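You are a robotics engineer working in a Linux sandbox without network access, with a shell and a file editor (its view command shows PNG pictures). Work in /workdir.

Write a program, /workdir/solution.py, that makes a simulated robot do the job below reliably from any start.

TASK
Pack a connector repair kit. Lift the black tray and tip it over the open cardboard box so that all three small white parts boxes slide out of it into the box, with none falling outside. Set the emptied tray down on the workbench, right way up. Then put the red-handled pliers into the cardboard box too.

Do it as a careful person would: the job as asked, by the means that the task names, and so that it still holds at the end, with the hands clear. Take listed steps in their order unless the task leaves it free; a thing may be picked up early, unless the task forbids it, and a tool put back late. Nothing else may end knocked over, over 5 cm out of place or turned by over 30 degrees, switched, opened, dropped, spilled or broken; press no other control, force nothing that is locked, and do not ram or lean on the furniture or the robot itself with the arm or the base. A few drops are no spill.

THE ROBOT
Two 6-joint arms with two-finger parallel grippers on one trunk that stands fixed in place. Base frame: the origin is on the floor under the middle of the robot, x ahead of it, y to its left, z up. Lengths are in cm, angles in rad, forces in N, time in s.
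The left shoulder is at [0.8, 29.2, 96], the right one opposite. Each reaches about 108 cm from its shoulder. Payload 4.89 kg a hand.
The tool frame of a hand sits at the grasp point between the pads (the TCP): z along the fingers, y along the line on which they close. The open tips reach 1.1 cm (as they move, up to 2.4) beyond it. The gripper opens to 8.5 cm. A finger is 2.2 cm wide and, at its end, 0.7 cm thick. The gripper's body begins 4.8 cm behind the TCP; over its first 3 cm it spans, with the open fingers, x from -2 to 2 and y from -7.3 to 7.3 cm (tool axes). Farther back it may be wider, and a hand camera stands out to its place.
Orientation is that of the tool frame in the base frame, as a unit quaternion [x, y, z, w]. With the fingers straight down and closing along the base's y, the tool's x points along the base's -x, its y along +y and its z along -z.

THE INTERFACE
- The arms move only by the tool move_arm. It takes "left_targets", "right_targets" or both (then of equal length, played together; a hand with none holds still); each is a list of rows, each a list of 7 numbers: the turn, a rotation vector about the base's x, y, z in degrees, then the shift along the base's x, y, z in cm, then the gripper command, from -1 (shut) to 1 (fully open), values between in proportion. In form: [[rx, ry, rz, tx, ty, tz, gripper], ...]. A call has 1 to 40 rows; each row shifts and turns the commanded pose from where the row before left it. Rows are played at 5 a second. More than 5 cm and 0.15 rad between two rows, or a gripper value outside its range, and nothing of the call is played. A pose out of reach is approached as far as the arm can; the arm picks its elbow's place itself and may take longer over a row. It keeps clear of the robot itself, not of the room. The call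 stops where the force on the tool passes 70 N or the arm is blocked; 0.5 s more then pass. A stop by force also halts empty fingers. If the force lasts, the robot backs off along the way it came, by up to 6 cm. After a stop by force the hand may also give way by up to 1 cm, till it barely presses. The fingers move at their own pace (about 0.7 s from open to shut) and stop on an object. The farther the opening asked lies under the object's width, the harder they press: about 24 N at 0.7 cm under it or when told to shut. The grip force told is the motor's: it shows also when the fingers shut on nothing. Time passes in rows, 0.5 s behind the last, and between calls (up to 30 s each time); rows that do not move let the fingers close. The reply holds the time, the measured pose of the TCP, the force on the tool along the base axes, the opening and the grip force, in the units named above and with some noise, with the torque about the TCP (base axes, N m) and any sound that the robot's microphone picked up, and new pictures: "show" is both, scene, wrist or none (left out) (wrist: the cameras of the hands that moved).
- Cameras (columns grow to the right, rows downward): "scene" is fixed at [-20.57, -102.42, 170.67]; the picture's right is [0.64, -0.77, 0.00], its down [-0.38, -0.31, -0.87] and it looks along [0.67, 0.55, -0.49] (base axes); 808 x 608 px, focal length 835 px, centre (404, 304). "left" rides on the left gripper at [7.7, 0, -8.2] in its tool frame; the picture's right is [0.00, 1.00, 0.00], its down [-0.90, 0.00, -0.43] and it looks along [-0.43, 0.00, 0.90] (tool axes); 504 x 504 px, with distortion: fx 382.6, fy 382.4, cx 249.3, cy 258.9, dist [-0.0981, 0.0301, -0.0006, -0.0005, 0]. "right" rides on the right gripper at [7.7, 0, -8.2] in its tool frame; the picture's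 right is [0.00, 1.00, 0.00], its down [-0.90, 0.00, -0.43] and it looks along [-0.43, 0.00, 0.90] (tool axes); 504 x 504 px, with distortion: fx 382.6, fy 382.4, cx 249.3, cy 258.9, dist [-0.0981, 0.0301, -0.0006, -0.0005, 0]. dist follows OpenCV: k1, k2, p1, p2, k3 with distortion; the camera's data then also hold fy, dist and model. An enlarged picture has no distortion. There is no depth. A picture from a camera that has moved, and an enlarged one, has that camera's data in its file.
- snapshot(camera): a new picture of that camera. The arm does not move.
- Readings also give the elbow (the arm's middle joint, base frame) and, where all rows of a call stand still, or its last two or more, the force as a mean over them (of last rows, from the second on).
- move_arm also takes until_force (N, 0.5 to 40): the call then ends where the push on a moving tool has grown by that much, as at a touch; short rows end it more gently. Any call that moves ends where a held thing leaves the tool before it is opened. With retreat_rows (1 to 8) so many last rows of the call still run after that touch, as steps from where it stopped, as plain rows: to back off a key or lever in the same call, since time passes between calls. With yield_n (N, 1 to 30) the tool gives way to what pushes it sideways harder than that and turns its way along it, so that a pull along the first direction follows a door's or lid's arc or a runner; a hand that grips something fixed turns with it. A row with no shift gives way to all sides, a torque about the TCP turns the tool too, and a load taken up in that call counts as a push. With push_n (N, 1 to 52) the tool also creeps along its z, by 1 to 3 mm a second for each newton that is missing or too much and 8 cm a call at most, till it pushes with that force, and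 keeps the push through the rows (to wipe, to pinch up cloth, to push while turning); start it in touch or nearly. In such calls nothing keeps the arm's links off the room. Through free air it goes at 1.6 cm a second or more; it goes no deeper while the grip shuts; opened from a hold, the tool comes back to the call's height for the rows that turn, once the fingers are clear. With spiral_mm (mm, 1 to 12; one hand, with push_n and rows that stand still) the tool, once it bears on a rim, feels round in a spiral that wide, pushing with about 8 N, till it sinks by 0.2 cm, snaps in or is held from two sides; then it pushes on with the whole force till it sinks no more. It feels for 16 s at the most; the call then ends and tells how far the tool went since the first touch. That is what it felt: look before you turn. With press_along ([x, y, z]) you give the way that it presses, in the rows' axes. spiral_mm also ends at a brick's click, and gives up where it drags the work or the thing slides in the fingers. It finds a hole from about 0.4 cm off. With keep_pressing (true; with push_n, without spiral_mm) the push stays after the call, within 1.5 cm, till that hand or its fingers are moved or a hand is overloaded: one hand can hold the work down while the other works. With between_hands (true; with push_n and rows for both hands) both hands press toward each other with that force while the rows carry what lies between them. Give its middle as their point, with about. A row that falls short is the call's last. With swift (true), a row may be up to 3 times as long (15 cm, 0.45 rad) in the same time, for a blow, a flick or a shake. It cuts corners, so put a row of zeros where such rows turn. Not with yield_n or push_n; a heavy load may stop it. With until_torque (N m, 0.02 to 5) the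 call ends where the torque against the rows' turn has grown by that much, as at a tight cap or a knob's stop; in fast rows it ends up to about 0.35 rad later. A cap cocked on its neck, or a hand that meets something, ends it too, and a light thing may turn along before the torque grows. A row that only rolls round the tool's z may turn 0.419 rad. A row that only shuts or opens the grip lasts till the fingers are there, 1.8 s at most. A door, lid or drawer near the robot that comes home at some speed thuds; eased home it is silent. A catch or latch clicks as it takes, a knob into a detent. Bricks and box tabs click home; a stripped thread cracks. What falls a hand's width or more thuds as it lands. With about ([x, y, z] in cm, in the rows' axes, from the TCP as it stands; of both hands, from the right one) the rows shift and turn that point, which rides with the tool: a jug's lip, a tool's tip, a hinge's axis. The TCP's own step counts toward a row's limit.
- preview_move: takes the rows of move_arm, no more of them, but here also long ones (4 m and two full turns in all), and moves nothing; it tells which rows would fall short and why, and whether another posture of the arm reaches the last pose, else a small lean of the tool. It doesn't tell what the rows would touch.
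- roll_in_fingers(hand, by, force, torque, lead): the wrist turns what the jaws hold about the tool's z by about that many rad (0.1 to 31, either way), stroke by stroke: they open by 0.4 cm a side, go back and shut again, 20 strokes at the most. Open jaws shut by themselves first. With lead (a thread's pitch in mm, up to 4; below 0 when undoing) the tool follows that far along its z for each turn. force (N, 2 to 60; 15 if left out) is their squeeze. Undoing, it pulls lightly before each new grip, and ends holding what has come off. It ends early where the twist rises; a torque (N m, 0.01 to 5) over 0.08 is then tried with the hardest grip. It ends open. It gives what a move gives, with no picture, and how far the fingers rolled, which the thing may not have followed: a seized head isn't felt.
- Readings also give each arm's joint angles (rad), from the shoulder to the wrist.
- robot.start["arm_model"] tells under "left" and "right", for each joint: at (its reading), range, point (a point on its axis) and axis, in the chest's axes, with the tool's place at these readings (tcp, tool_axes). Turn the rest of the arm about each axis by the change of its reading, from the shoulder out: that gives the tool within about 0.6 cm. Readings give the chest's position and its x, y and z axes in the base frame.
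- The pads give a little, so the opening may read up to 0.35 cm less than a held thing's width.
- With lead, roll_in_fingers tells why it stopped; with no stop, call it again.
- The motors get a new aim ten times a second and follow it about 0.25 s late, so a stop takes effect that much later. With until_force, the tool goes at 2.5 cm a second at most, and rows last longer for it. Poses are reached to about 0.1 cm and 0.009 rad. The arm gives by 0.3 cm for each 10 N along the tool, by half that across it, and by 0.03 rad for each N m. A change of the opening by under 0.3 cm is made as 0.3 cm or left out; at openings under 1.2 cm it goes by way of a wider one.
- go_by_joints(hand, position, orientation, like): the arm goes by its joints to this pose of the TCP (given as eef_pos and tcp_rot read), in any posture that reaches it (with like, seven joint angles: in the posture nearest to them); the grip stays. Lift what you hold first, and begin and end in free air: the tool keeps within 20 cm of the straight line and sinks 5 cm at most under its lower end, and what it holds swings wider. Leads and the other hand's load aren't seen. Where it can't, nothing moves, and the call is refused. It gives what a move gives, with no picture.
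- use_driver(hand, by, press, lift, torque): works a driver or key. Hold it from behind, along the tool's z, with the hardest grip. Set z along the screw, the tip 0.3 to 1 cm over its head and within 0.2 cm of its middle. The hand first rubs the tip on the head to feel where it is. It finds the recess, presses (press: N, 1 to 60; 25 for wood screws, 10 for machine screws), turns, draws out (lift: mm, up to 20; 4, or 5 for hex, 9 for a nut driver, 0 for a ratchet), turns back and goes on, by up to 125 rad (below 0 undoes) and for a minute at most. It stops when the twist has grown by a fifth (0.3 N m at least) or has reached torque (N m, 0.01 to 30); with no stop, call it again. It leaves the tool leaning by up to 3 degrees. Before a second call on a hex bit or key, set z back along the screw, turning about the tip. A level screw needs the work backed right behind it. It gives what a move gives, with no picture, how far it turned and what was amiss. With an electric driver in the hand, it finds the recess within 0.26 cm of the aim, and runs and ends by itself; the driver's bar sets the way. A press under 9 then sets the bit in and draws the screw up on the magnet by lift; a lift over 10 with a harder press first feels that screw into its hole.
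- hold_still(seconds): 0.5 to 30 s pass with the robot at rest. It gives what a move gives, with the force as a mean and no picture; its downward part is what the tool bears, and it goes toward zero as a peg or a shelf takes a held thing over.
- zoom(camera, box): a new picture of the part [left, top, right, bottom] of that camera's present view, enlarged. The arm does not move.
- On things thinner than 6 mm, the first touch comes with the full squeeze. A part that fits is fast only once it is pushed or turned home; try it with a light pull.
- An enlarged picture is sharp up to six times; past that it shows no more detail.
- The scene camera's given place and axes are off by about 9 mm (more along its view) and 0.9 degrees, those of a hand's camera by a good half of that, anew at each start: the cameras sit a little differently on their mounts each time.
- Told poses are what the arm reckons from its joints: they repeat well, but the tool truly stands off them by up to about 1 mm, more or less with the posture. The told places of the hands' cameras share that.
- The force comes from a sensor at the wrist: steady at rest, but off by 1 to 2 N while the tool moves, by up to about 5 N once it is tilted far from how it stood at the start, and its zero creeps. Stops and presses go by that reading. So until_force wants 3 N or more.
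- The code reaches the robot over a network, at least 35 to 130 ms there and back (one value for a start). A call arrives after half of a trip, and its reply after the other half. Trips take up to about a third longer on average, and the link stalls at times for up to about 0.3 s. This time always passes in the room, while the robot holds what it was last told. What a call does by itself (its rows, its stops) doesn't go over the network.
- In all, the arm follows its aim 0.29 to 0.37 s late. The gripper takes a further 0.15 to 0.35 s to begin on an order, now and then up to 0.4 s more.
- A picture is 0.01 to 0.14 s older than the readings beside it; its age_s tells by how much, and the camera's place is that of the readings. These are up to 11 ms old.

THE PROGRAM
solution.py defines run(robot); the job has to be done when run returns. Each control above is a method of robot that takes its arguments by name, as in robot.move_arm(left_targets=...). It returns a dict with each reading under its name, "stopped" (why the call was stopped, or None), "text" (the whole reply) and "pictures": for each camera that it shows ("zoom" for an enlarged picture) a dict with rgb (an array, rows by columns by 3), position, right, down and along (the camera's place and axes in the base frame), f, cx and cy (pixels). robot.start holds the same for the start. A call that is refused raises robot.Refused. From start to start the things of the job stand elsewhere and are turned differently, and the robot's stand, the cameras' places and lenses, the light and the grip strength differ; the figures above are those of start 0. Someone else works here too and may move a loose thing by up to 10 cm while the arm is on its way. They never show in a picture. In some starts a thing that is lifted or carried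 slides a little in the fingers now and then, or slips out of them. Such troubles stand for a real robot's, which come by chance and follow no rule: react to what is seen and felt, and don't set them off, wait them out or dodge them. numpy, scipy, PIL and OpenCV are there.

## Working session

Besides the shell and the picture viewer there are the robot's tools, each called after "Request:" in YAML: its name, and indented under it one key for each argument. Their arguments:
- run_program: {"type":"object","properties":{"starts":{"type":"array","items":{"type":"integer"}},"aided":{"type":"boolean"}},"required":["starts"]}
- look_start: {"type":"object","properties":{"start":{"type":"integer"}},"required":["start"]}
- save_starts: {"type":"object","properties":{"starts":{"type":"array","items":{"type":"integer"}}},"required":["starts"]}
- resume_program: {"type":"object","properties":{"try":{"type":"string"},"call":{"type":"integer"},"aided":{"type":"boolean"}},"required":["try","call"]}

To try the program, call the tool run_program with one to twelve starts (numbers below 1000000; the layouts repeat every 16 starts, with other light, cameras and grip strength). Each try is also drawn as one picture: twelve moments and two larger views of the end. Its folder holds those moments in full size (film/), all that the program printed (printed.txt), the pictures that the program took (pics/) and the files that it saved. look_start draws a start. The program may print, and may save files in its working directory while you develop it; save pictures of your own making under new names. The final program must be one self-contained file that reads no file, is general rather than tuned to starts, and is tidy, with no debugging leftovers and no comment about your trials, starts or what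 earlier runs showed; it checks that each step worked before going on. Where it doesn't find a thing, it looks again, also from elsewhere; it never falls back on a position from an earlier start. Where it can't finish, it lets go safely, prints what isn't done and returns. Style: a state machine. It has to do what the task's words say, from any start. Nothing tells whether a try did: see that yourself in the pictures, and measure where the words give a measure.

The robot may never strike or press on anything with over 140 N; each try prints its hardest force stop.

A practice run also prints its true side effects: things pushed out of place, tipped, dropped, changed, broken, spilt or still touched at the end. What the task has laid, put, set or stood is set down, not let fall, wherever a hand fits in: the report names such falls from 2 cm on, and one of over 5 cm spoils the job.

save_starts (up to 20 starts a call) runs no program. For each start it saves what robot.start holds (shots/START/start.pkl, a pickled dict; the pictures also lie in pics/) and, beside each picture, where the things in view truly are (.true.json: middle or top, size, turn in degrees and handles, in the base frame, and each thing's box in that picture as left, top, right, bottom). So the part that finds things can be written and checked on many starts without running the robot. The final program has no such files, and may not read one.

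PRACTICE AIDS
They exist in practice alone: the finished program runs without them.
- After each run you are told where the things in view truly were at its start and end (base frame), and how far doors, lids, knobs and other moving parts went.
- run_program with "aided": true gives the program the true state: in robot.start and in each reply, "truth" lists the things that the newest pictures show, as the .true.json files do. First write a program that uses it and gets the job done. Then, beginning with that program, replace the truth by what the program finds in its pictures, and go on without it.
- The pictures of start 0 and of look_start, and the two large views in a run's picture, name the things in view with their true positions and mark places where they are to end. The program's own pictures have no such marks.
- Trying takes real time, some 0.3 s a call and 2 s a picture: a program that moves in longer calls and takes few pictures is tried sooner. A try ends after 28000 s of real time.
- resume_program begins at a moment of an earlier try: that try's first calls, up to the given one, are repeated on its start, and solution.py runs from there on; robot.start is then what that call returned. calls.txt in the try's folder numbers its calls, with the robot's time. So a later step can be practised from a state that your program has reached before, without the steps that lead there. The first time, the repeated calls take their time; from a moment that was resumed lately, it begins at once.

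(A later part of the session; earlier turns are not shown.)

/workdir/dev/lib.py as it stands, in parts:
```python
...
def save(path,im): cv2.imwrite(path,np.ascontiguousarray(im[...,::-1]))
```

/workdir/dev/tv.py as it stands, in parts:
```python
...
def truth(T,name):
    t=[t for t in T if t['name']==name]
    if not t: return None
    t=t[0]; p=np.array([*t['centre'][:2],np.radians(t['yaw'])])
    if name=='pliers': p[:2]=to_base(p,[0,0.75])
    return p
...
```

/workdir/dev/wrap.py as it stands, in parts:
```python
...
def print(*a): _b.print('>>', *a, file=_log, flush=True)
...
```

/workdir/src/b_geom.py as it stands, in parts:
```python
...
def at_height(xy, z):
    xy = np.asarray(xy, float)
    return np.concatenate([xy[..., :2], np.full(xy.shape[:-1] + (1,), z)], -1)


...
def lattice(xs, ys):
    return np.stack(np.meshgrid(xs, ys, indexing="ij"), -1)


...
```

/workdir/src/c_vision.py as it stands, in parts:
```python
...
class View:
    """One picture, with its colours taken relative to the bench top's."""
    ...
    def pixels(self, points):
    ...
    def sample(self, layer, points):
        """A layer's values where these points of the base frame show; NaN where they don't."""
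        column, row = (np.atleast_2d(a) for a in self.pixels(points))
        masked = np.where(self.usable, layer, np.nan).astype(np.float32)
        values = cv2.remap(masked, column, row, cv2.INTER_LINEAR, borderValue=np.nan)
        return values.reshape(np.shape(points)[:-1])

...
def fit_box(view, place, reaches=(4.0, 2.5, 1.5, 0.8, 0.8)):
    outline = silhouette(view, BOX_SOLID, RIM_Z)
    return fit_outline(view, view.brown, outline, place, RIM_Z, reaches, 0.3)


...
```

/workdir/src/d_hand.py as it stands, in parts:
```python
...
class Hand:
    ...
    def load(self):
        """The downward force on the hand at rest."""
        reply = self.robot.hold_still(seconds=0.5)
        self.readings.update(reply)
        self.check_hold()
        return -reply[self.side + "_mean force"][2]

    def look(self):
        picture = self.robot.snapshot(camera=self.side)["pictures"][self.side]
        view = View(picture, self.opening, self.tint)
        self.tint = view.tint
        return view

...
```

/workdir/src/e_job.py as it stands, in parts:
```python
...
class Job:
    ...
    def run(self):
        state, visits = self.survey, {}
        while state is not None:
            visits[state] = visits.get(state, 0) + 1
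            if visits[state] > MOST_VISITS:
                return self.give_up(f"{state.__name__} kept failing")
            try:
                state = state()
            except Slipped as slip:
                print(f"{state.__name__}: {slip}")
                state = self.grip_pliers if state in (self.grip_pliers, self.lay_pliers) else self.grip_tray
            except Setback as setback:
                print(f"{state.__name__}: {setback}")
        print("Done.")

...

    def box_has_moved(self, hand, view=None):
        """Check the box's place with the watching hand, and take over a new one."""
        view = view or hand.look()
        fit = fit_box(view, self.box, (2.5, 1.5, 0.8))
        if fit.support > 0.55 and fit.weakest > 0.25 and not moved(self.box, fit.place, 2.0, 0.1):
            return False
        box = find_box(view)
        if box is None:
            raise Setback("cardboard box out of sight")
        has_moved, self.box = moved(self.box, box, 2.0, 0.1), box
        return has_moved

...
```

```bash
cd /workdir/runs; d=$(ls -d * | tail -1); echo $d; cut -c1-170 $d/log.txt | grep -v '^[0-9]* look'
```

```text
006_start1
1 move<travel<look_from<rest<survey t=2.2 l [62.83, 31.6, 125.05] F[-0.2, -0.3, 0.0] T[0.04, -0.05, 0.01] w8.51 
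      black tray ([82.0, 30.0, 76.5], -90.0, 0)
      open cardboard box ([83.7, -5.2, 83.0], -90.0, 0)
      pliers ([81.9, -31.7, 75.8], 74.0, 1)
      parts [([82.0, 36.5, 77.1], 0), ([82.0, 30.0, 77.1], 0), ([82.0, 23.5, 77.1], 0)]
3 move<travel<look_from<rest<survey t=4.9 r [62.83, -31.51, 125.05] F[0.6, 0.2, 0.4] T[-0.02, 0.09, 0.0] w8.51 
5 move<travel<look_from<look_into_box<survey t=7.7 r [73.3, -10.31, 119.36] F[-0.6, -0.6, 0.0] T[0.09, -0.08, 0.02] w8.51 
7 move<travel<look_from<look_into_box<survey t=9.9 r [73.27, -30.41, 119.5] F[0.1, 0.0, -0.3] T[0.01, 0.0, 0.01] w8.51 
9 move<travel<look_from<look_into_box<survey t=12.8 r [70.05, 3.33, 119.38] F[0.1, -1.0, 0.1] T[0.15, 0.01, 0.01] w8.51 
>> survey: cardboard box not found
11 move<travel<look_from<rest<survey t=14.1 l [62.79, 31.48, 125.0] F[-0.6, -0.2, 0.1] T[0.04, -0.08, 0.02] w8.51 
13 move<travel<look_from<rest<survey t=17.2 r [62.83, -31.51, 124.98] F[0.3, 0.6, -0.5] T[-0.07, 0.03, -0.01] w8.51 
15 move<travel<look_from<look_into_box<survey t=20.0 r [73.37, -10.4, 119.39] F[0.5, -1.3, -0.3] T[0.17, 0.05, 0.02] w8.51 
17 move<travel<look_from<look_into_box<survey t=22.1 r [73.27, -30.39, 119.52] F[-0.4, 0.3, 0.2] T[-0.02, -0.04, 0.0] w8.51 
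19 move<travel<look_from<look_into_box<survey t=24.9 r [70.03, 3.42, 119.37] F[0.1, -0.6, 0.3] T[0.08, 0.02, 0.03] w8.51 
>> survey: cardboard box not found
21 move<travel<look_from<rest<survey t=26.2 l [62.78, 31.5, 125.01] F[0.4, -0.5, 0.4] T[0.09, 0.04, 0.02] w8.51 
23 move<travel<look_from<rest<survey t=29.4 r [62.86, -31.51, 124.99] F[-0.4, 0.7, -0.3] T[-0.09, -0.05, -0.01] w8.51 
25 move<travel<look_from<look_into_box<survey t=32.1 r [73.25, -10.38, 119.44] F[0.6, -0.2, 0.4] T[0.02, 0.07, 0.01] w8.51 
27 move<travel<look_from<look_into_box<survey t=34.2 r [73.3, -30.34, 119.47] F[-0.4, 0.7, -0.1] T[-0.08, -0.05, 0.0] w8.51 
29 move<travel<look_from<look_into_box<survey t=37.1 r [70.09, 3.31, 119.45] F[0.4, -0.9, -0.2] T[0.12, 0.04, 0.02] w8.51 
>> survey: cardboard box not found
31 move<travel<look_from<rest<survey t=38.3 l [62.86, 31.45, 125.03] F[-0.2, 0.2, -0.3] T[-0.03, -0.06, -0.01] w8.51 
33 move<travel<look_from<rest<survey t=41.3 r [62.82, -31.48, 125.06] F[0.1, 1.0, 1.0] T[-0.15, 0.03, -0.02] w8.51 
35 move<travel<look_from<look_into_box<survey t=44.0 r [73.27, -10.3, 119.41] F[-0.5, -0.7, 0.4] T[0.08, -0.08, 0.0] w8.51 
37 move<travel<look_from<look_into_box<survey t=46.3 r [73.39, -30.43, 119.49] F[0.0, -0.7, 0.2] T[0.11, 0.01, 0.01] w8.51 
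39 move<travel<look_from<look_into_box<survey t=49.2 r [70.02, 3.36, 119.4] F[0.5, -0.5, 0.2] T[0.07, 0.06, 0.01] w8.51 
>> survey: cardboard box not found
41 move<travel<look_from<rest<survey t=50.5 l [62.84, 31.49, 125.04] F[-0.3, 0.1, 0.3] T[0.0, -0.05, -0.01] w8.51 
43 move<travel<look_from<rest<survey t=53.5 r [62.83, -31.45, 125.03] F[0.0, 0.1, 0.6] T[-0.02, 0.0, 0.0] w8.51 
45 move<travel<look_from<look_into_box<survey t=56.3 r [73.32, -10.35, 119.35] F[-0.5, -0.6, -0.4] T[0.08, -0.1, 0.03] w8.51 
47 move<travel<look_from<look_into_box<survey t=58.6 r [73.3, -30.4, 119.46] F[-0.1, 0.2, -0.4] T[-0.02, 0.0, -0.02] w8.51 
49 move<travel<look_from<look_into_box<survey t=61.5 r [70.08, 3.33, 119.38] F[0.4, -0.9, 0.5] T[0.14, 0.05, 0.0] w8.51 
>> survey: cardboard box not found
51 move<travel<look_from<rest<survey t=62.8 l [62.84, 31.49, 125.04] F[0.0, 0.4, -0.2] T[-0.04, -0.03, 0.0] w8.51 
53 move<travel<look_from<rest<survey t=65.7 r [62.82, -31.52, 125.1] F[-0.2, 0.4, 1.1] T[-0.04, 0.0, -0.02] w8.51 
55 move<travel<look_from<look_into_box<survey t=68.5 r [73.31, -10.32, 119.39] F[0.1, -0.7, -0.1] T[0.08, -0.01, 0.02] w8.51 
57 move<travel<look_from<look_into_box<survey t=70.9 r [73.28, -30.44, 119.5] F[0.7, 0.3, 0.0] T[-0.03, 0.09, 0.01] w8.51 
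59 move<travel<look_from<look_into_box<survey t=73.8 r [70.08, 3.36, 119.38] F[0.0, -0.6, -0.1] T[0.09, -0.02, 0.0] w8.51 
>> survey: cardboard box not found
61 move<travel<look_from<rest<survey t=75.1 l [62.86, 31.44, 125.04] F[-0.4, 0.2, 0.6] T[-0.02, -0.07, 0.0] w8.51 
63 move<travel<look_from<rest<survey t=78.2 r [62.75, -31.5, 124.97] F[1.1, 0.2, 0.3] T[-0.03, 0.15, -0.01] w8.51 
65 move<travel<look_from<look_into_box<survey t=81.0 r [73.37, -10.3, 119.46] F[0.3, -0.3, -0.2] T[0.05, 0.03, 0.0] w8.51 
67 move<travel<look_from<look_into_box<survey t=83.3 r [73.22, -30.44, 119.48] F[1.3, 0.2, 0.1] T[-0.02, 0.18, -0.01] w8.51 
69 move<travel<look_from<look_into_box<survey t=86.2 r [70.12, 3.35, 119.43] F[0.1, -0.9, 0.5] T[0.11, 0.01, 0.0] w8.51 
>> survey: cardboard box not found
>> Not done: survey kept failing ['the parts boxes are not all in the cardboard box', 'the emptied tray is not set down', 'the pliers are not in the cardboard box']
```

```bash
cd /workdir/dev; cat > dbg.py <<'EOF'
from tv import *
from lib import save
def pics(run): return pickle.load(open(glob.glob(f'/workdir/runs/{run}*/pics.pkl')[-1],'rb'))
def views(run):
    tint={}; out=[]
    for p in pics(run):
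        c=p['cam']; v=View(p['pic'],8.5 if 'look_from' in p['name'] or 'box_has_moved' in p['name'] or 'grip_tray' in p['name'] else 3,tint.get(c)); tint[c]=v.tint; out.append((p,v))
    return out
def rgb(a): return np.repeat((np.clip(np.nan_to_num(a),0,1)*255).astype(np.uint8)[...,None],3,2)
EOF
python3 -c "
from dbg import *
V=views('006')
p,v=V[2]
print(v.tint, fit_box(v,np.array([83.7,-5.2,np.pi/2])))
save('/tmp/m.png',np.hstack([p['pic']['rgb'],rgb(v.brown*(0.5+0.5*v.usable))])[::2,::2])
"
```

```text
[-0.215 -0.235] Fit(place=array([83.49678715, -4.14543035,  1.58011937]), support=np.float64(0.31840796019900497), weakest=np.float64(0.0), seen=np.float64(0.9757281553398058))
```

View /tmp/m.png

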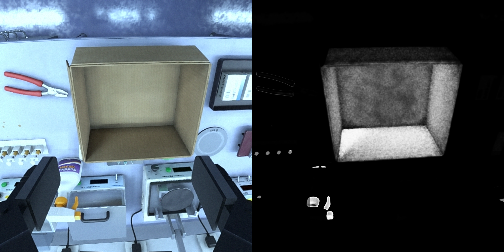

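```bash
cd /workdir/dev; python3 -c "
from dbg import *
np.set_printoptions(precision=2,suppress=True)
V=views('006')
def col(v,P):
    c,r=v.pixels(np.array(P,float)); c=int(c);r=int(r); m=np.median(v.picture['rgb'][r-3:r+4,c-3:c+4].reshape(-1,3),0); l=np.log(m+6); return m, l[0]-l[1:]
for i in (1,2):
    p,v=V[i]
    print(v.tint,[col(v,P) for P in ([75,-45,75],[74,-24,75],[83,-8,76],[83,-20,87])])
D=data.load(); tint={}
for d in D:
    k=(d['start'],d['cam']); v=View(d['pic'],d['width'],tint.get(k)); tint[k]=v.tint
    if d['name']=='box':
        b=np.array([t for t in d['truth'] if 'cardboard' in t['name']][0]['centre'])
        print(k,v.tint,*[col(v,b+P)[1]-v.tint for P in ([0,-22,-8],[0,0,-8],[11.5,0,0],[-12.5,0,4])])
"
```

```text
[-0.21 -0.23] [(array([202., 251., 255.]), array([-0.21, -0.23])), (array([188., 236., 255.]), array([-0.22, -0.3 ])), (array([157., 164., 143.]), array([-0.04,  0.09])), (array([151., 160., 145.]), array([-0.06,  0.04]))]
[-0.21 -0.23] [(array([ 76.,  92., 110.]), array([-0.18, -0.35])), (array([186., 233., 255.]), array([-0.22, -0.31])), (array([155., 160., 139.]), array([-0.03,  0.1 ])), (array([182., 231., 255.]), array([-0.23, -0.33]))]
(16, 'right') [ 0.04 -0.04] [-0.  0.] [0.19 0.57] [0.26 0.7 ] [0.2  0.51]
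(17, 'right') [-0.02 -0.17] [0.   0.02] [0.21 0.58] [0.26 0.69] [0.17 0.5 ]
(18, 'right') [ 0.01 -0.12] [0.   0.01] [0.19 0.56] [0.25 0.69] [0.18 0.51]
(19, 'right') [-0.01 -0.1 ] [-0.01  0.  ] [0.2  0.59] [0.25 0.7 ] [0.17 0.5 ]
(20, 'right') [-0.01 -0.09] [ 0.   -0.05] [0.18 0.49] [0.26 0.64] [0.17 0.44]
(21, 'right') [-0.02 -0.13] [0.04 0.15] [0.18 0.54] [0.27 0.71] [0.16 0.48]
(22, 'right') [-0.04 -0.21] [-0.01 -0.01] [0.19 0.56] [0.25 0.67] [0.18 0.51]
(23, 'right') [-0.04 -0.15] [-0.    0.03] [0.17 0.5 ] [0.25 0.67] [0.17 0.46]
(24, 'right') [-0.01 -0.07] [-0. -0.] [0.18 0.5 ] [0.26 0.67] [0.17 0.43]
(25, 'right') [-0.02 -0.11] [0.   0.01] [0.18 0.57] [0.27 0.74] [0.18 0.5 ]
(26, 'right') [-0.17 -0.38] [0.07 0.06] [0.2  0.56] [0.24 0.66] [0.16 0.49]
(27, 'right') [-0.02 -0.15] [-0.01 -0.02] [0.18 0.53] [0.24 0.66] [0.17 0.48]
```

Request:
save_starts:
  starts: [100,101,102,103,104,105,106,107,108,109,110,111,112,113,114,115,116,117,118,119]

```text
shots/100: start.pkl, pics/000_scene.true.json, pics/000_right.true.json, pics/000_left.true.json
shots/101: start.pkl, pics/000_scene.true.json, pics/000_right.true.json, pics/000_left.true.json
shots/102: start.pkl, pics/000_scene.true.json, pics/000_right.true.json, pics/000_left.true.json
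shots/103: start.pkl, pics/000_scene.true.json, pics/000_right.true.json, pics/000_left.true.json
shots/104: start.pkl, pics/000_scene.true.json, pics/000_right.true.json, pics/000_left.true.json
shots/105: start.pkl, pics/000_scene.true.json, pics/000_right.true.json, pics/000_left.true.json
shots/106: start.pkl, pics/000_scene.true.json, pics/000_right.true.json, pics/000_left.true.json
shots/107: start.pkl, pics/000_scene.true.json, pics/000_right.true.json, pics/000_left.true.json
shots/108: start.pkl, pics/000_scene.true.json, pics/000_right.true.json, pics/000_left.true.json
shots/109: start.pkl, pics/000_scene.true.json, pics/000_right.true.json, pics/000_left.true.json
shots/110: start.pkl, pics/000_scene.true.json, pics/000_right.true.json, pics/000_left.true.json
shots/111: start.pkl, pics/000_scene.true.json, pics/000_right.true.json, pics/000_left.true.json
shots/112: start.pkl, pics/000_scene.true.json, pics/000_right.true.json, pics/000_left.true.json
shots/113: start.pkl, pics/000_scene.true.json, pics/000_right.true.json, pics/000_left.true.json
shots/114: start.pkl, pics/000_scene.true.json, pics/000_right.true.json, pics/000_left.true.json
shots/115: start.pkl, pics/000_scene.true.json, pics/000_right.true.json, pics/000_left.true.json
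shots/116: start.pkl, pics/000_scene.true.json, pics/000_right.true.json, pics/000_left.true.json
shots/117: start.pkl, pics/000_scene.true.json, pics/000_right.true.json, pics/000_left.true.json
shots/118: start.pkl, pics/000_scene.true.json, pics/000_right.true.json, pics/000_left.true.json
shots/119: start.pkl, pics/000_scene.true.json, pics/000_right.true.json, pics/000_left.true.json
```

```bash
cd /workdir/dev; cat > tt.py <<'EOF'
from dbg import *
np.set_printoptions(precision=2,suppress=True,linewidth=200)
def mode(c):
    bins=np.arange(-0.9,0.9,0.01); H=cv2.GaussianBlur(np.histogram2d(c[:,0],c[:,1],(bins,bins))[0],(0,0),1.5)
    return bins[list(np.unravel_index(H.argmax(),H.shape))]+0.005
R=[]
for f in sorted(glob.glob('/workdir/shots/*/start.pkl')):
    s=pickle.load(open(f,'rb'))
    T=[t for c in ('scene','left','right') for t in json.load(open(f.replace('start.pkl',f'pics/000_{c}.true.json')))['things']]
    b=truth(T,'open cardboard box')
    for cam in('left','right'):
        p=s['pictures'][cam]; v=View(p,8.5,np.zeros(2)); rgb_=cv2.GaussianBlur(p['rgb'].astype(np.float32),(0,0),0.7); log=np.log(rgb_+6); ch=log[...,:1]-log[...,1:]
        def S(xs,ys,z=75):
            P=at_height(lattice(xs,ys),z); o=np.stack([v.sample(l,P).ravel() for l in (ch[...,0],ch[...,1],rgb_.max(2))],1); return o[~np.isnan(o[:,0])]
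        be=S(np.arange(b[0]-12,b[0]+10,0.5),np.arange(-80,50,0.5)); be=be[be[:,2]>np.median(be[:,2])]; clip=(be[:,2]>250).mean(); be=be[be[:,2]<250]
        fl=S(np.arange(20,50,0.5),np.arange(-80,80,0.5))
        bx=S(np.arange(b[0]-10,b[0]+10,0.5),np.arange(b[1]-10,b[1]+10,0.5),91)
        R.append(np.r_[mode(be) if len(be) else [np.nan]*2,clip,mode(fl),np.percentile(bx[:,1],[5,50]),np.median(bx[:,0])])
R=np.array(R); print(len(R),'clip',np.sort(R[:,2])[::4])
ok=R[:,2]<0.3
print('floor-bench',np.percentile((R[:,3:5]-R[:,:2])[ok],[0,10,50,90,100],axis=0).T)
print('floor',np.percentile(R[:,3:5],[0,10,50,90,100],axis=0).T)
print('box-floor',np.percentile(R[:,5:8]-R[:,[4,4,3]],[0,10,50,90,100],axis=0).T)
EOF
python3 tt.py
```

```text
Traceback (most recent call last):
  File "/workdir/dev/tt.py", line 18, in <module>
    R.append(np.r_[mode(be) if len(be) else [np.nan]*2,clip,mode(fl),np.percentile(bx[:,1],[5,50]),np.median(bx[:,0])])
                                                                     ~~~~~~~~~~~~~^^^^^^^^^^^^^^^^
IndexError: index -1 is out of bounds for axis 0 with size 0
```

```bash
cd /workdir; ls; ls dev src runs; wc -l src/*; cat src/a_head.py src/b_geom.py
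```

```text
__pycache__
dev
pics
runs
shots
solution.py
src
start0
dev:
build.sh
data.py
dbg.py
e1.py
e2.py
head.py
kin.py
lib.py
mont.py
tt.py
tv.py
wrap.py

runs:
002_start0
003_start3
004_start3
005_start16
005_start17
005_start18
005_start19
005_start20
005_start21
005_start22
005_start23
005_start24
005_start25
005_start26
005_start27
006_start1

src:
a_head.py
b_geom.py
c_vision.py
d_hand.py
e_job.py
   28 src/a_head.py
   73 src/b_geom.py
  240 src/c_vision.py
  185 src/d_hand.py
  285 src/e_job.py
  811 total
"""Pack a connector repair kit.

The left hand pinches the black tray by its far long wall, tips the three parts boxes into the
cardboard box and sets the tray down again.  The right hand watches the box meanwhile and then
lays the pliers into it.  All things are found in the pictures of the hand cameras.

Lengths are in cm, angles in rad, forces in N.  A place on the bench is (x, y, yaw), with yaw the
direction of the thing's long axis; a pose of a hand is (position, rotation matrix).
"""
from collections import namedtuple

import cv2
import numpy as np
from scipy.spatial.transform import Rotation

# The workplace and the sizes of the things.
BENCH_Z = 75.0
BENCH_AREA = (52.0, 108.0, -100.0, 75.0)  # x and y range that is searched
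TRAY_LENGTH, TRAY_WIDTH, TRAY_HEIGHT, TRAY_WALL = 22.5, 15.0, 3.0, 0.35
BOX_LENGTH, BOX_WIDTH, BOX_HEIGHT, BOX_WALL = 27.8, 23.6, 16.0, 0.7
FLAP_OUT, FLAP_DROP = 1.5, 8.0  # the flaps hang down outside the walls
RIM_Z = BENCH_Z + BOX_HEIGHT
PART_SIZE = (7.5, 5.5, 3.5)
# Middle line of one handle of the pliers, from their middle; the jaws point along +x.
HANDLE_LINE = np.array([[-8.0, 2.05], [-5.0, 2.05], [-2.0, 1.85], [0.0, 1.55], [1.1, 1.3]])
HANDLE_RADIUS = 0.68
PLIERS_HALF_LENGTH = 8.7


# ------------------------------------------------------------------------------------ geometry

def turn(axis, angle):
    """Rotation matrix about 'x', 'y', 'z' or a unit vector."""
    if isinstance(axis, str):
        axis = np.eye(3)["xyz".index(axis)]
    return Rotation.from_rotvec(np.asarray(axis) * angle).as_matrix()


def wrap(angle, period=2 * np.pi):
    return (angle + period / 2) % period - period / 2


def heading(yaw):
    return np.array([np.cos(yaw), np.sin(yaw)])


def to_base(place, points):
    """Points (x, y[, z]) given in the frame of a place, in the base frame."""
    out = np.array(points, float)
    out[..., :2] = out[..., :2] @ turn("z", place[2])[:2, :2].T + place[:2]
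    return out


def to_local(place, points):
    out = np.array(points, float)
    out[..., :2] = (out[..., :2] - place[:2]) @ turn("z", place[2])[:2, :2]
    return out


def at_height(xy, z):
    xy = np.asarray(xy, float)
    return np.concatenate([xy[..., :2], np.full(xy.shape[:-1] + (1,), z)], -1)


def corners(length, width, z):
    return at_height(np.array([[1, 1], [-1, 1], [-1, -1], [1, -1]]) * [length / 2, width / 2], z)


def lattice(xs, ys):
    return np.stack(np.meshgrid(xs, ys, indexing="ij"), -1)


def rectangle_distance(points, length, width):
    """Signed distance to a rectangle about the origin, below zero inside."""
    over = np.abs(points[..., :2]) - [length / 2, width / 2]
    return np.linalg.norm(np.maximum(over, 0), axis=-1) + np.minimum(over.max(-1), 0)


def handle_distance(points):
    """Signed distance to the handles of the pliers, in their frame."""
    along = np.clip(points[..., 0], HANDLE_LINE[0, 0], HANDLE_LINE[-1, 0])
    across = np.abs(points[..., 1]) - np.interp(along, *HANDLE_LINE.T)
    return np.hypot(points[..., 0] - along, across) - HANDLE_RADIUS


def polygon_edge(polygon, spacing):
    """Evenly spread points on an anticlockwise polygon, and their outward normals."""
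    points, normals = [], []
    for a, b in zip(polygon, np.roll(polygon, -1, 0)):
        length = np.linalg.norm(b - a)
        count = int(length / spacing)
        if count:
            points.append(a + np.outer((np.arange(count) + 0.5) / count, b - a))
            normals.append(np.tile([b[1] - a[1], a[0] - b[0]], (count, 1)) / length)
    return np.vstack(points), np.vstack(normals)


def moved(old, new, distance, angle, period=np.pi):
    return (np.linalg.norm(new[:2] - old[:2]) > distance
            or abs(wrap(new[2] - old[2], period)) > angle)
```

```bash
cd /workdir; cat src/c_vision.py
```

```text
# -------------------------------------------------------------------------------------- seeing

def soft_step(value, edge, width):
    return 0.5 + 0.5 * np.tanh((value - edge) / width)


class View:
    """One picture, with its colours taken relative to the bench top's."""

    def __init__(self, picture, opening=None, tint=None):
        self.picture = picture
        self.eye = np.asarray(picture["position"], float)
        log = np.log(cv2.GaussianBlur(picture["rgb"].astype(np.float32), (0, 0), 0.7) + 6)
        self.light = log.mean(2)
        self.usable = self.beside_fingers(opening)
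        chroma = log[..., :1] - log[..., 1:]
        self.tint = self.bench_tint(chroma) if tint is None else tint
        over_green, over_blue = np.moveaxis(chroma - self.tint, -1, 0)
        self.warm = over_blue
        self.red = soft_step(over_green, 0.55, 0.15) * soft_step(over_blue - over_green, 0.5, -0.15)
        self.brown = (soft_step(over_blue, 0.36, 0.1) * soft_step(over_green, 0.5, -0.1)
                      * soft_step(over_green, -0.05, 0.05))
        bench = (np.hypot(over_green, over_blue) < 0.1) & self.usable
        level = np.percentile(self.light[bench if bench.mean() > 0.02 else self.usable], 70)
        self.dark = soft_step(self.light, level - 0.6, -0.2)

    def beside_fingers(self, opening):
        """The pixels of a hand camera that the fingers cannot cover."""
        rows, columns = np.indices(self.light.shape)
        if opening is None:
            return rows >= 0
        below = (rows - self.picture["cy"]) / self.picture["f"]
        aside = np.abs(columns - self.picture["cx"]) / self.picture["f"]
        return (below < 0.11) | (aside < 0.35) if opening > 8 else below < 0.05

    def bench_tint(self, chroma):
        """The commonest colour among the lighter, nearly grey parts of the bench."""
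        x0, x1, y0, y1 = BENCH_AREA
        points = at_height(lattice(np.arange(x0, x1, 0.5), np.arange(y0, y1, 0.5)), BENCH_Z)
        light, green, blue = (self.sample(layer, points).ravel()
                              for layer in (self.light, chroma[..., 0], chroma[..., 1]))
        keep = (light > np.nanmedian(light)) & (light < np.log(250))
        bins = np.arange(-0.7, 0.16, 0.01)
        counts = np.histogram2d(green[keep], blue[keep], (bins, bins))[0]
        counts = cv2.GaussianBlur(counts, (0, 0), 1.5)
        return bins[list(np.unravel_index(counts.argmax(), counts.shape))] + 0.005

    def pixels(self, points):
        p = self.picture
        ray = np.asarray(points, float) - self.eye
        depth = np.maximum(ray @ p["along"], 1e-3)
        x, y = np.clip(ray @ p["right"] / depth, -2, 2), np.clip(ray @ p["down"] / depth, -2, 2)
        k1, k2, p1, p2, k3 = p.get("dist", np.zeros(5))
        r2 = x * x + y * y
        radial = 1 + r2 * (k1 + r2 * (k2 + r2 * k3))
        column = p["f"] * (x * radial + 2 * p1 * x * y + p2 * (r2 + 2 * x * x)) + p["cx"]
        row = p.get("fy", p["f"]) * (y * radial + p1 * (r2 + 2 * y * y) + 2 * p2 * x * y) + p["cy"]
        return column.astype(np.float32), row.astype(np.float32)

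    def sample(self, layer, points):
        """A layer's values where these points of the base frame show; NaN where they don't."""
        column, row = (np.atleast_2d(a) for a in self.pixels(points))
        masked = np.where(self.usable, layer, np.nan).astype(np.float32)
        values = cv2.remap(masked, column, row, cv2.INTER_LINEAR, borderValue=np.nan)
        return values.reshape(np.shape(points)[:-1])

    def onto(self, points, z):
        """Where the sight lines to these points meet the height z."""
        ray = points - self.eye
        return (self.eye + ray * (z - self.eye[2]) / ray[..., 2:])[..., :2]


# support: the share of the visible outline that lies on an edge; weakest: the same for the worst
# of the four sides; seen: the share of the outline that is visible.
Fit = namedtuple("Fit", "place support weakest seen")


def fit_outline(view, layer, outline, place, z, reaches, contrast):
    """Shift and turn a thing until its outline lies where the layer drops from inside to outside."""
    place, swell = np.array(place, float), 0.0
    for reach in reaches:
        points, normals = outline(place)
        arms = points - place[:2]
        steps = np.arange(-reach - 0.3, reach + 0.35, 0.1)
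        lines = (points + swell * arms)[:, None] + steps[:, None] * normals[:, None]
        profiles = view.sample(layer, at_height(lines, z))
        seen = ~np.isnan(profiles[:, len(steps) // 2])
        drops = np.nan_to_num(sum(profiles[:, i:i - 6] - profiles[:, 6 - i:len(steps) - i]
                                  for i in range(3)) / 3)
        best = (drops * (1 - 0.3 * np.abs(steps[3:-3]) / reach)).argmax(1)
        offsets = steps[3:-3][best]
        found = seen & (drops[np.arange(len(best)), best] > contrast)
        if found.sum() < 10:
            return Fit(place, 0.0, 0.0, seen.mean())
        lever = normals[:, 1] * arms[:, 0] - normals[:, 0] * arms[:, 1]
        slopes = np.column_stack([normals, lever, (normals * arms).sum(1)])
        misses = offsets
        for width in (reach, reach / 2, reach / 4):
            weights = found / (1 + (misses / width) ** 2) ** 2
            matrix = slopes.T @ (slopes * weights[:, None]) + np.diag([0.2, 0.2, 5, 100])
            change = np.linalg.solve(matrix, slopes.T @ (weights * offsets) - [0, 0, 0, 100 * swell])
            misses = offsets - slopes @ change
        place += change[:3]
        swell = np.clip(swell + change[3], -0.07, 0.07)
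    agrees = (found & (np.abs(misses) < 0.45))[seen]
    sides = np.round((np.arctan2(*normals[seen].T[::-1]) - place[2]) / (np.pi / 2)) % 4
    shares = [agrees[sides == side].mean() for side in range(4) if (sides == side).sum() >= 6]
    return Fit(place, agrees.mean(), min(shares, default=0.0), seen.mean())


def silhouette(view, solid, z):
    """The outline function of a convex solid, as the view sees it at the height z."""
    def outline(place):
        flat = view.onto(to_base(place, solid), z).astype(np.float32)
        return polygon_edge(cv2.convexHull(flat)[:, 0].astype(float), 0.5)
    return outline


def best_matches(view, layer, heights, shape, cell, yaws, count=4):
    """Likely places of a flat shape, given by its function (1 on it, -1 round it, else 0)."""
    x0, x1, y0, y1 = BENCH_AREA
    grid = lattice(np.arange(x0, x1, cell), np.arange(y0, y1, cell))
    layers = [view.sample(layer, at_height(grid, z)) for z in heights]
    plan = np.nan_to_num(2 * np.fmin.reduce(layers) - 1)
    span = np.arange(-round(22 / cell), round(22 / cell) + 1) * cell
    scores = []
    for yaw in yaws:
        mask = shape(to_local(np.array([0, 0, yaw]), lattice(span, span)))
        kernel = (mask > 0) / (mask > 0).sum() - (mask < 0) / (mask < 0).sum()
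        scores.append(cv2.filter2D(plan, -1, kernel / 2, borderType=cv2.BORDER_CONSTANT))
    score, best_yaw = np.max(scores, 0), np.asarray(yaws)[np.argmax(scores, 0)]
    places = []
    while len(places) < count and score.max() > 0.3:
        index = np.unravel_index(score.argmax(), score.shape)
        places.append(np.append(grid[index], best_yaw[index]))
        score[np.linalg.norm(grid - grid[index], axis=-1) < 5] = 0
    return places


def bands(distance, inner, outer):
    return (((inner[0] < distance) & (distance < inner[1])).astype(float)
            - ((outer[0] < distance) & (distance < outer[1])))


def best_fit(fits, support, seen):
    good = [fit for fit in fits if fit.support >= support and fit.seen >= seen]
    return max(good, key=lambda fit: fit.support * fit.seen).place if good else None


TRAY_SOLID = np.vstack([corners(TRAY_LENGTH, TRAY_WIDTH, BENCH_Z + TRAY_HEIGHT),
                        corners(TRAY_LENGTH - 0.4, TRAY_WIDTH - 0.4, BENCH_Z + 0.3)])
BOX_SOLID = np.vstack([corners(BOX_LENGTH, BOX_WIDTH, RIM_Z),
                       corners(BOX_LENGTH + 2 * FLAP_OUT, BOX_WIDTH - 1, RIM_Z - FLAP_DROP),
                       corners(BOX_LENGTH - 1, BOX_WIDTH + 2 * FLAP_OUT, RIM_Z - FLAP_DROP),
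                       corners(BOX_LENGTH - 0.8, BOX_WIDTH - 0.8, BENCH_Z)])
HALF_TURN = np.radians(np.arange(0, 180, 10))


def fit_tray(view, place, reaches=(2.0, 1.0, 0.6, 0.6)):
    z = BENCH_Z + TRAY_HEIGHT
    return fit_outline(view, -view.light, silhouette(view, TRAY_SOLID, z), place, z, reaches, 0.35)


def fit_box(view, place, reaches=(4.0, 2.5, 1.5, 0.8, 0.8)):
    outline = silhouette(view, BOX_SOLID, RIM_Z)
    return fit_outline(view, view.brown, outline, place, RIM_Z, reaches, 0.3)


def fit_pliers(view, place, z=BENCH_Z + 0.8, reaches=(1.2, 0.8, 0.5, 0.5)):
    ends = np.radians(np.arange(-90, 91, 45))
    cap = HANDLE_RADIUS * np.column_stack([np.cos(ends), np.sin(ends)])
    side = np.array([0, HANDLE_RADIUS])
    handle = np.vstack([HANDLE_LINE[1:-1] - side, HANDLE_LINE[-1] + cap,
                        HANDLE_LINE[-2:0:-1] + side, HANDLE_LINE[0] - cap])

    def outline(place):
        edges = [polygon_edge(to_base(place, polygon), 0.25)
                 for polygon in (handle, handle[::-1] * [1, -1])]
        return [np.vstack(parts) for parts in zip(*edges)]
    return fit_outline(view, view.red, outline, place, z, reaches, 0.3)


def find_tray(view):
    def shape(points):
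        return bands(rectangle_distance(points, TRAY_LENGTH, TRAY_WIDTH), (-1.6, 0), (0.8, 2.8))
    places = best_matches(view, view.dark, (BENCH_Z + 1, BENCH_Z + 3), shape, 0.5, HALF_TURN)
    return best_fit([fit_tray(view, place) for place in places], 0.75, 0.6)


def find_box(view):
    def shape(points):
        return bands(rectangle_distance(points, BOX_LENGTH, BOX_WIDTH), (-3.5, -0.5), (1.5, 4.5))
    places = best_matches(view, view.brown, (BENCH_Z, RIM_Z), shape, 0.5, HALF_TURN)
    fits = [fit_box(view, place + [0, 0, quarter]) for place in places for quarter in (0, np.pi / 2)]
    return best_fit([fit for fit in fits if fit.weakest > 0.3], 0.65, 0.8)


def find_pliers(view, z=BENCH_Z + 0.8):
    """The two red handles give the line of the pliers, the steel head tells which way they point."""
    def shape(points):
        return bands(handle_distance(points), (-1, 0), (0.4, 1.4))

    def head_detail(place):
        patch = at_height(to_base(place, lattice(np.arange(2.5, 8, 0.2), np.arange(-2, 2.1, 0.2))), z)
        changes = np.abs(np.diff(view.sample(view.light, patch), axis=1))
        return np.nanmean(changes) if np.isfinite(changes).mean() > 0.3 else 0.02

    fits = []
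    handles_middle = HANDLE_LINE[[0, -1], 0].mean()
    for place in best_matches(view, view.red, (z,), shape, 0.4, np.radians(np.arange(0, 360, 8)), 2):
        reverse = np.append(to_base(place, [2 * handles_middle, 0]), place[2] + np.pi)
        both = [fit_pliers(view, guess, z) for guess in (place, reverse)]
        fits.append(max(both, key=lambda fit: fit.support ** 2 * head_detail(fit.place)))
    return best_fit(fits, 0.6, 0.6)


def parts_in_tray(view, tray):
    """How many parts boxes the light area inside the tray amounts to."""
    cell = 0.25
    inside = lattice(np.arange(-10.2, 10.3, cell), np.arange(-6.5, 6.6, cell))
    dark = view.sample(view.dark, at_height(to_base(tray, inside), BENCH_Z + TRAY_HEIGHT))
    return (dark < 0.05).sum() * cell ** 2 / (PART_SIZE[0] * PART_SIZE[1])


BOX_CELL = 0.25
BOX_FLOOR = lattice(np.arange(-13, 13.1, BOX_CELL), np.arange(-11, 11.1, BOX_CELL))


def contents_of_box(view, box):
    """Which cells of BOX_FLOOR hold something that is not cardboard, at the parts' height."""
    points = at_height(to_base(box, BOX_FLOOR), BENCH_Z + PART_SIZE[2] + 0.5)
    warm = view.sample(view.warm, points)
    at_rim = rectangle_distance(to_local(box, view.onto(points, RIM_Z)), BOX_LENGTH, BOX_WIDTH)
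    in_sight = (at_rim < -BOX_WALL) & ~np.isnan(warm)
    if not in_sight.any():
        return in_sight
    pale = in_sight & (warm < np.percentile(warm[in_sight], 65) - 0.2)
    return cv2.morphologyEx(pale.astype(np.uint8), cv2.MORPH_OPEN, np.ones((3, 3), np.uint8)) > 0
```

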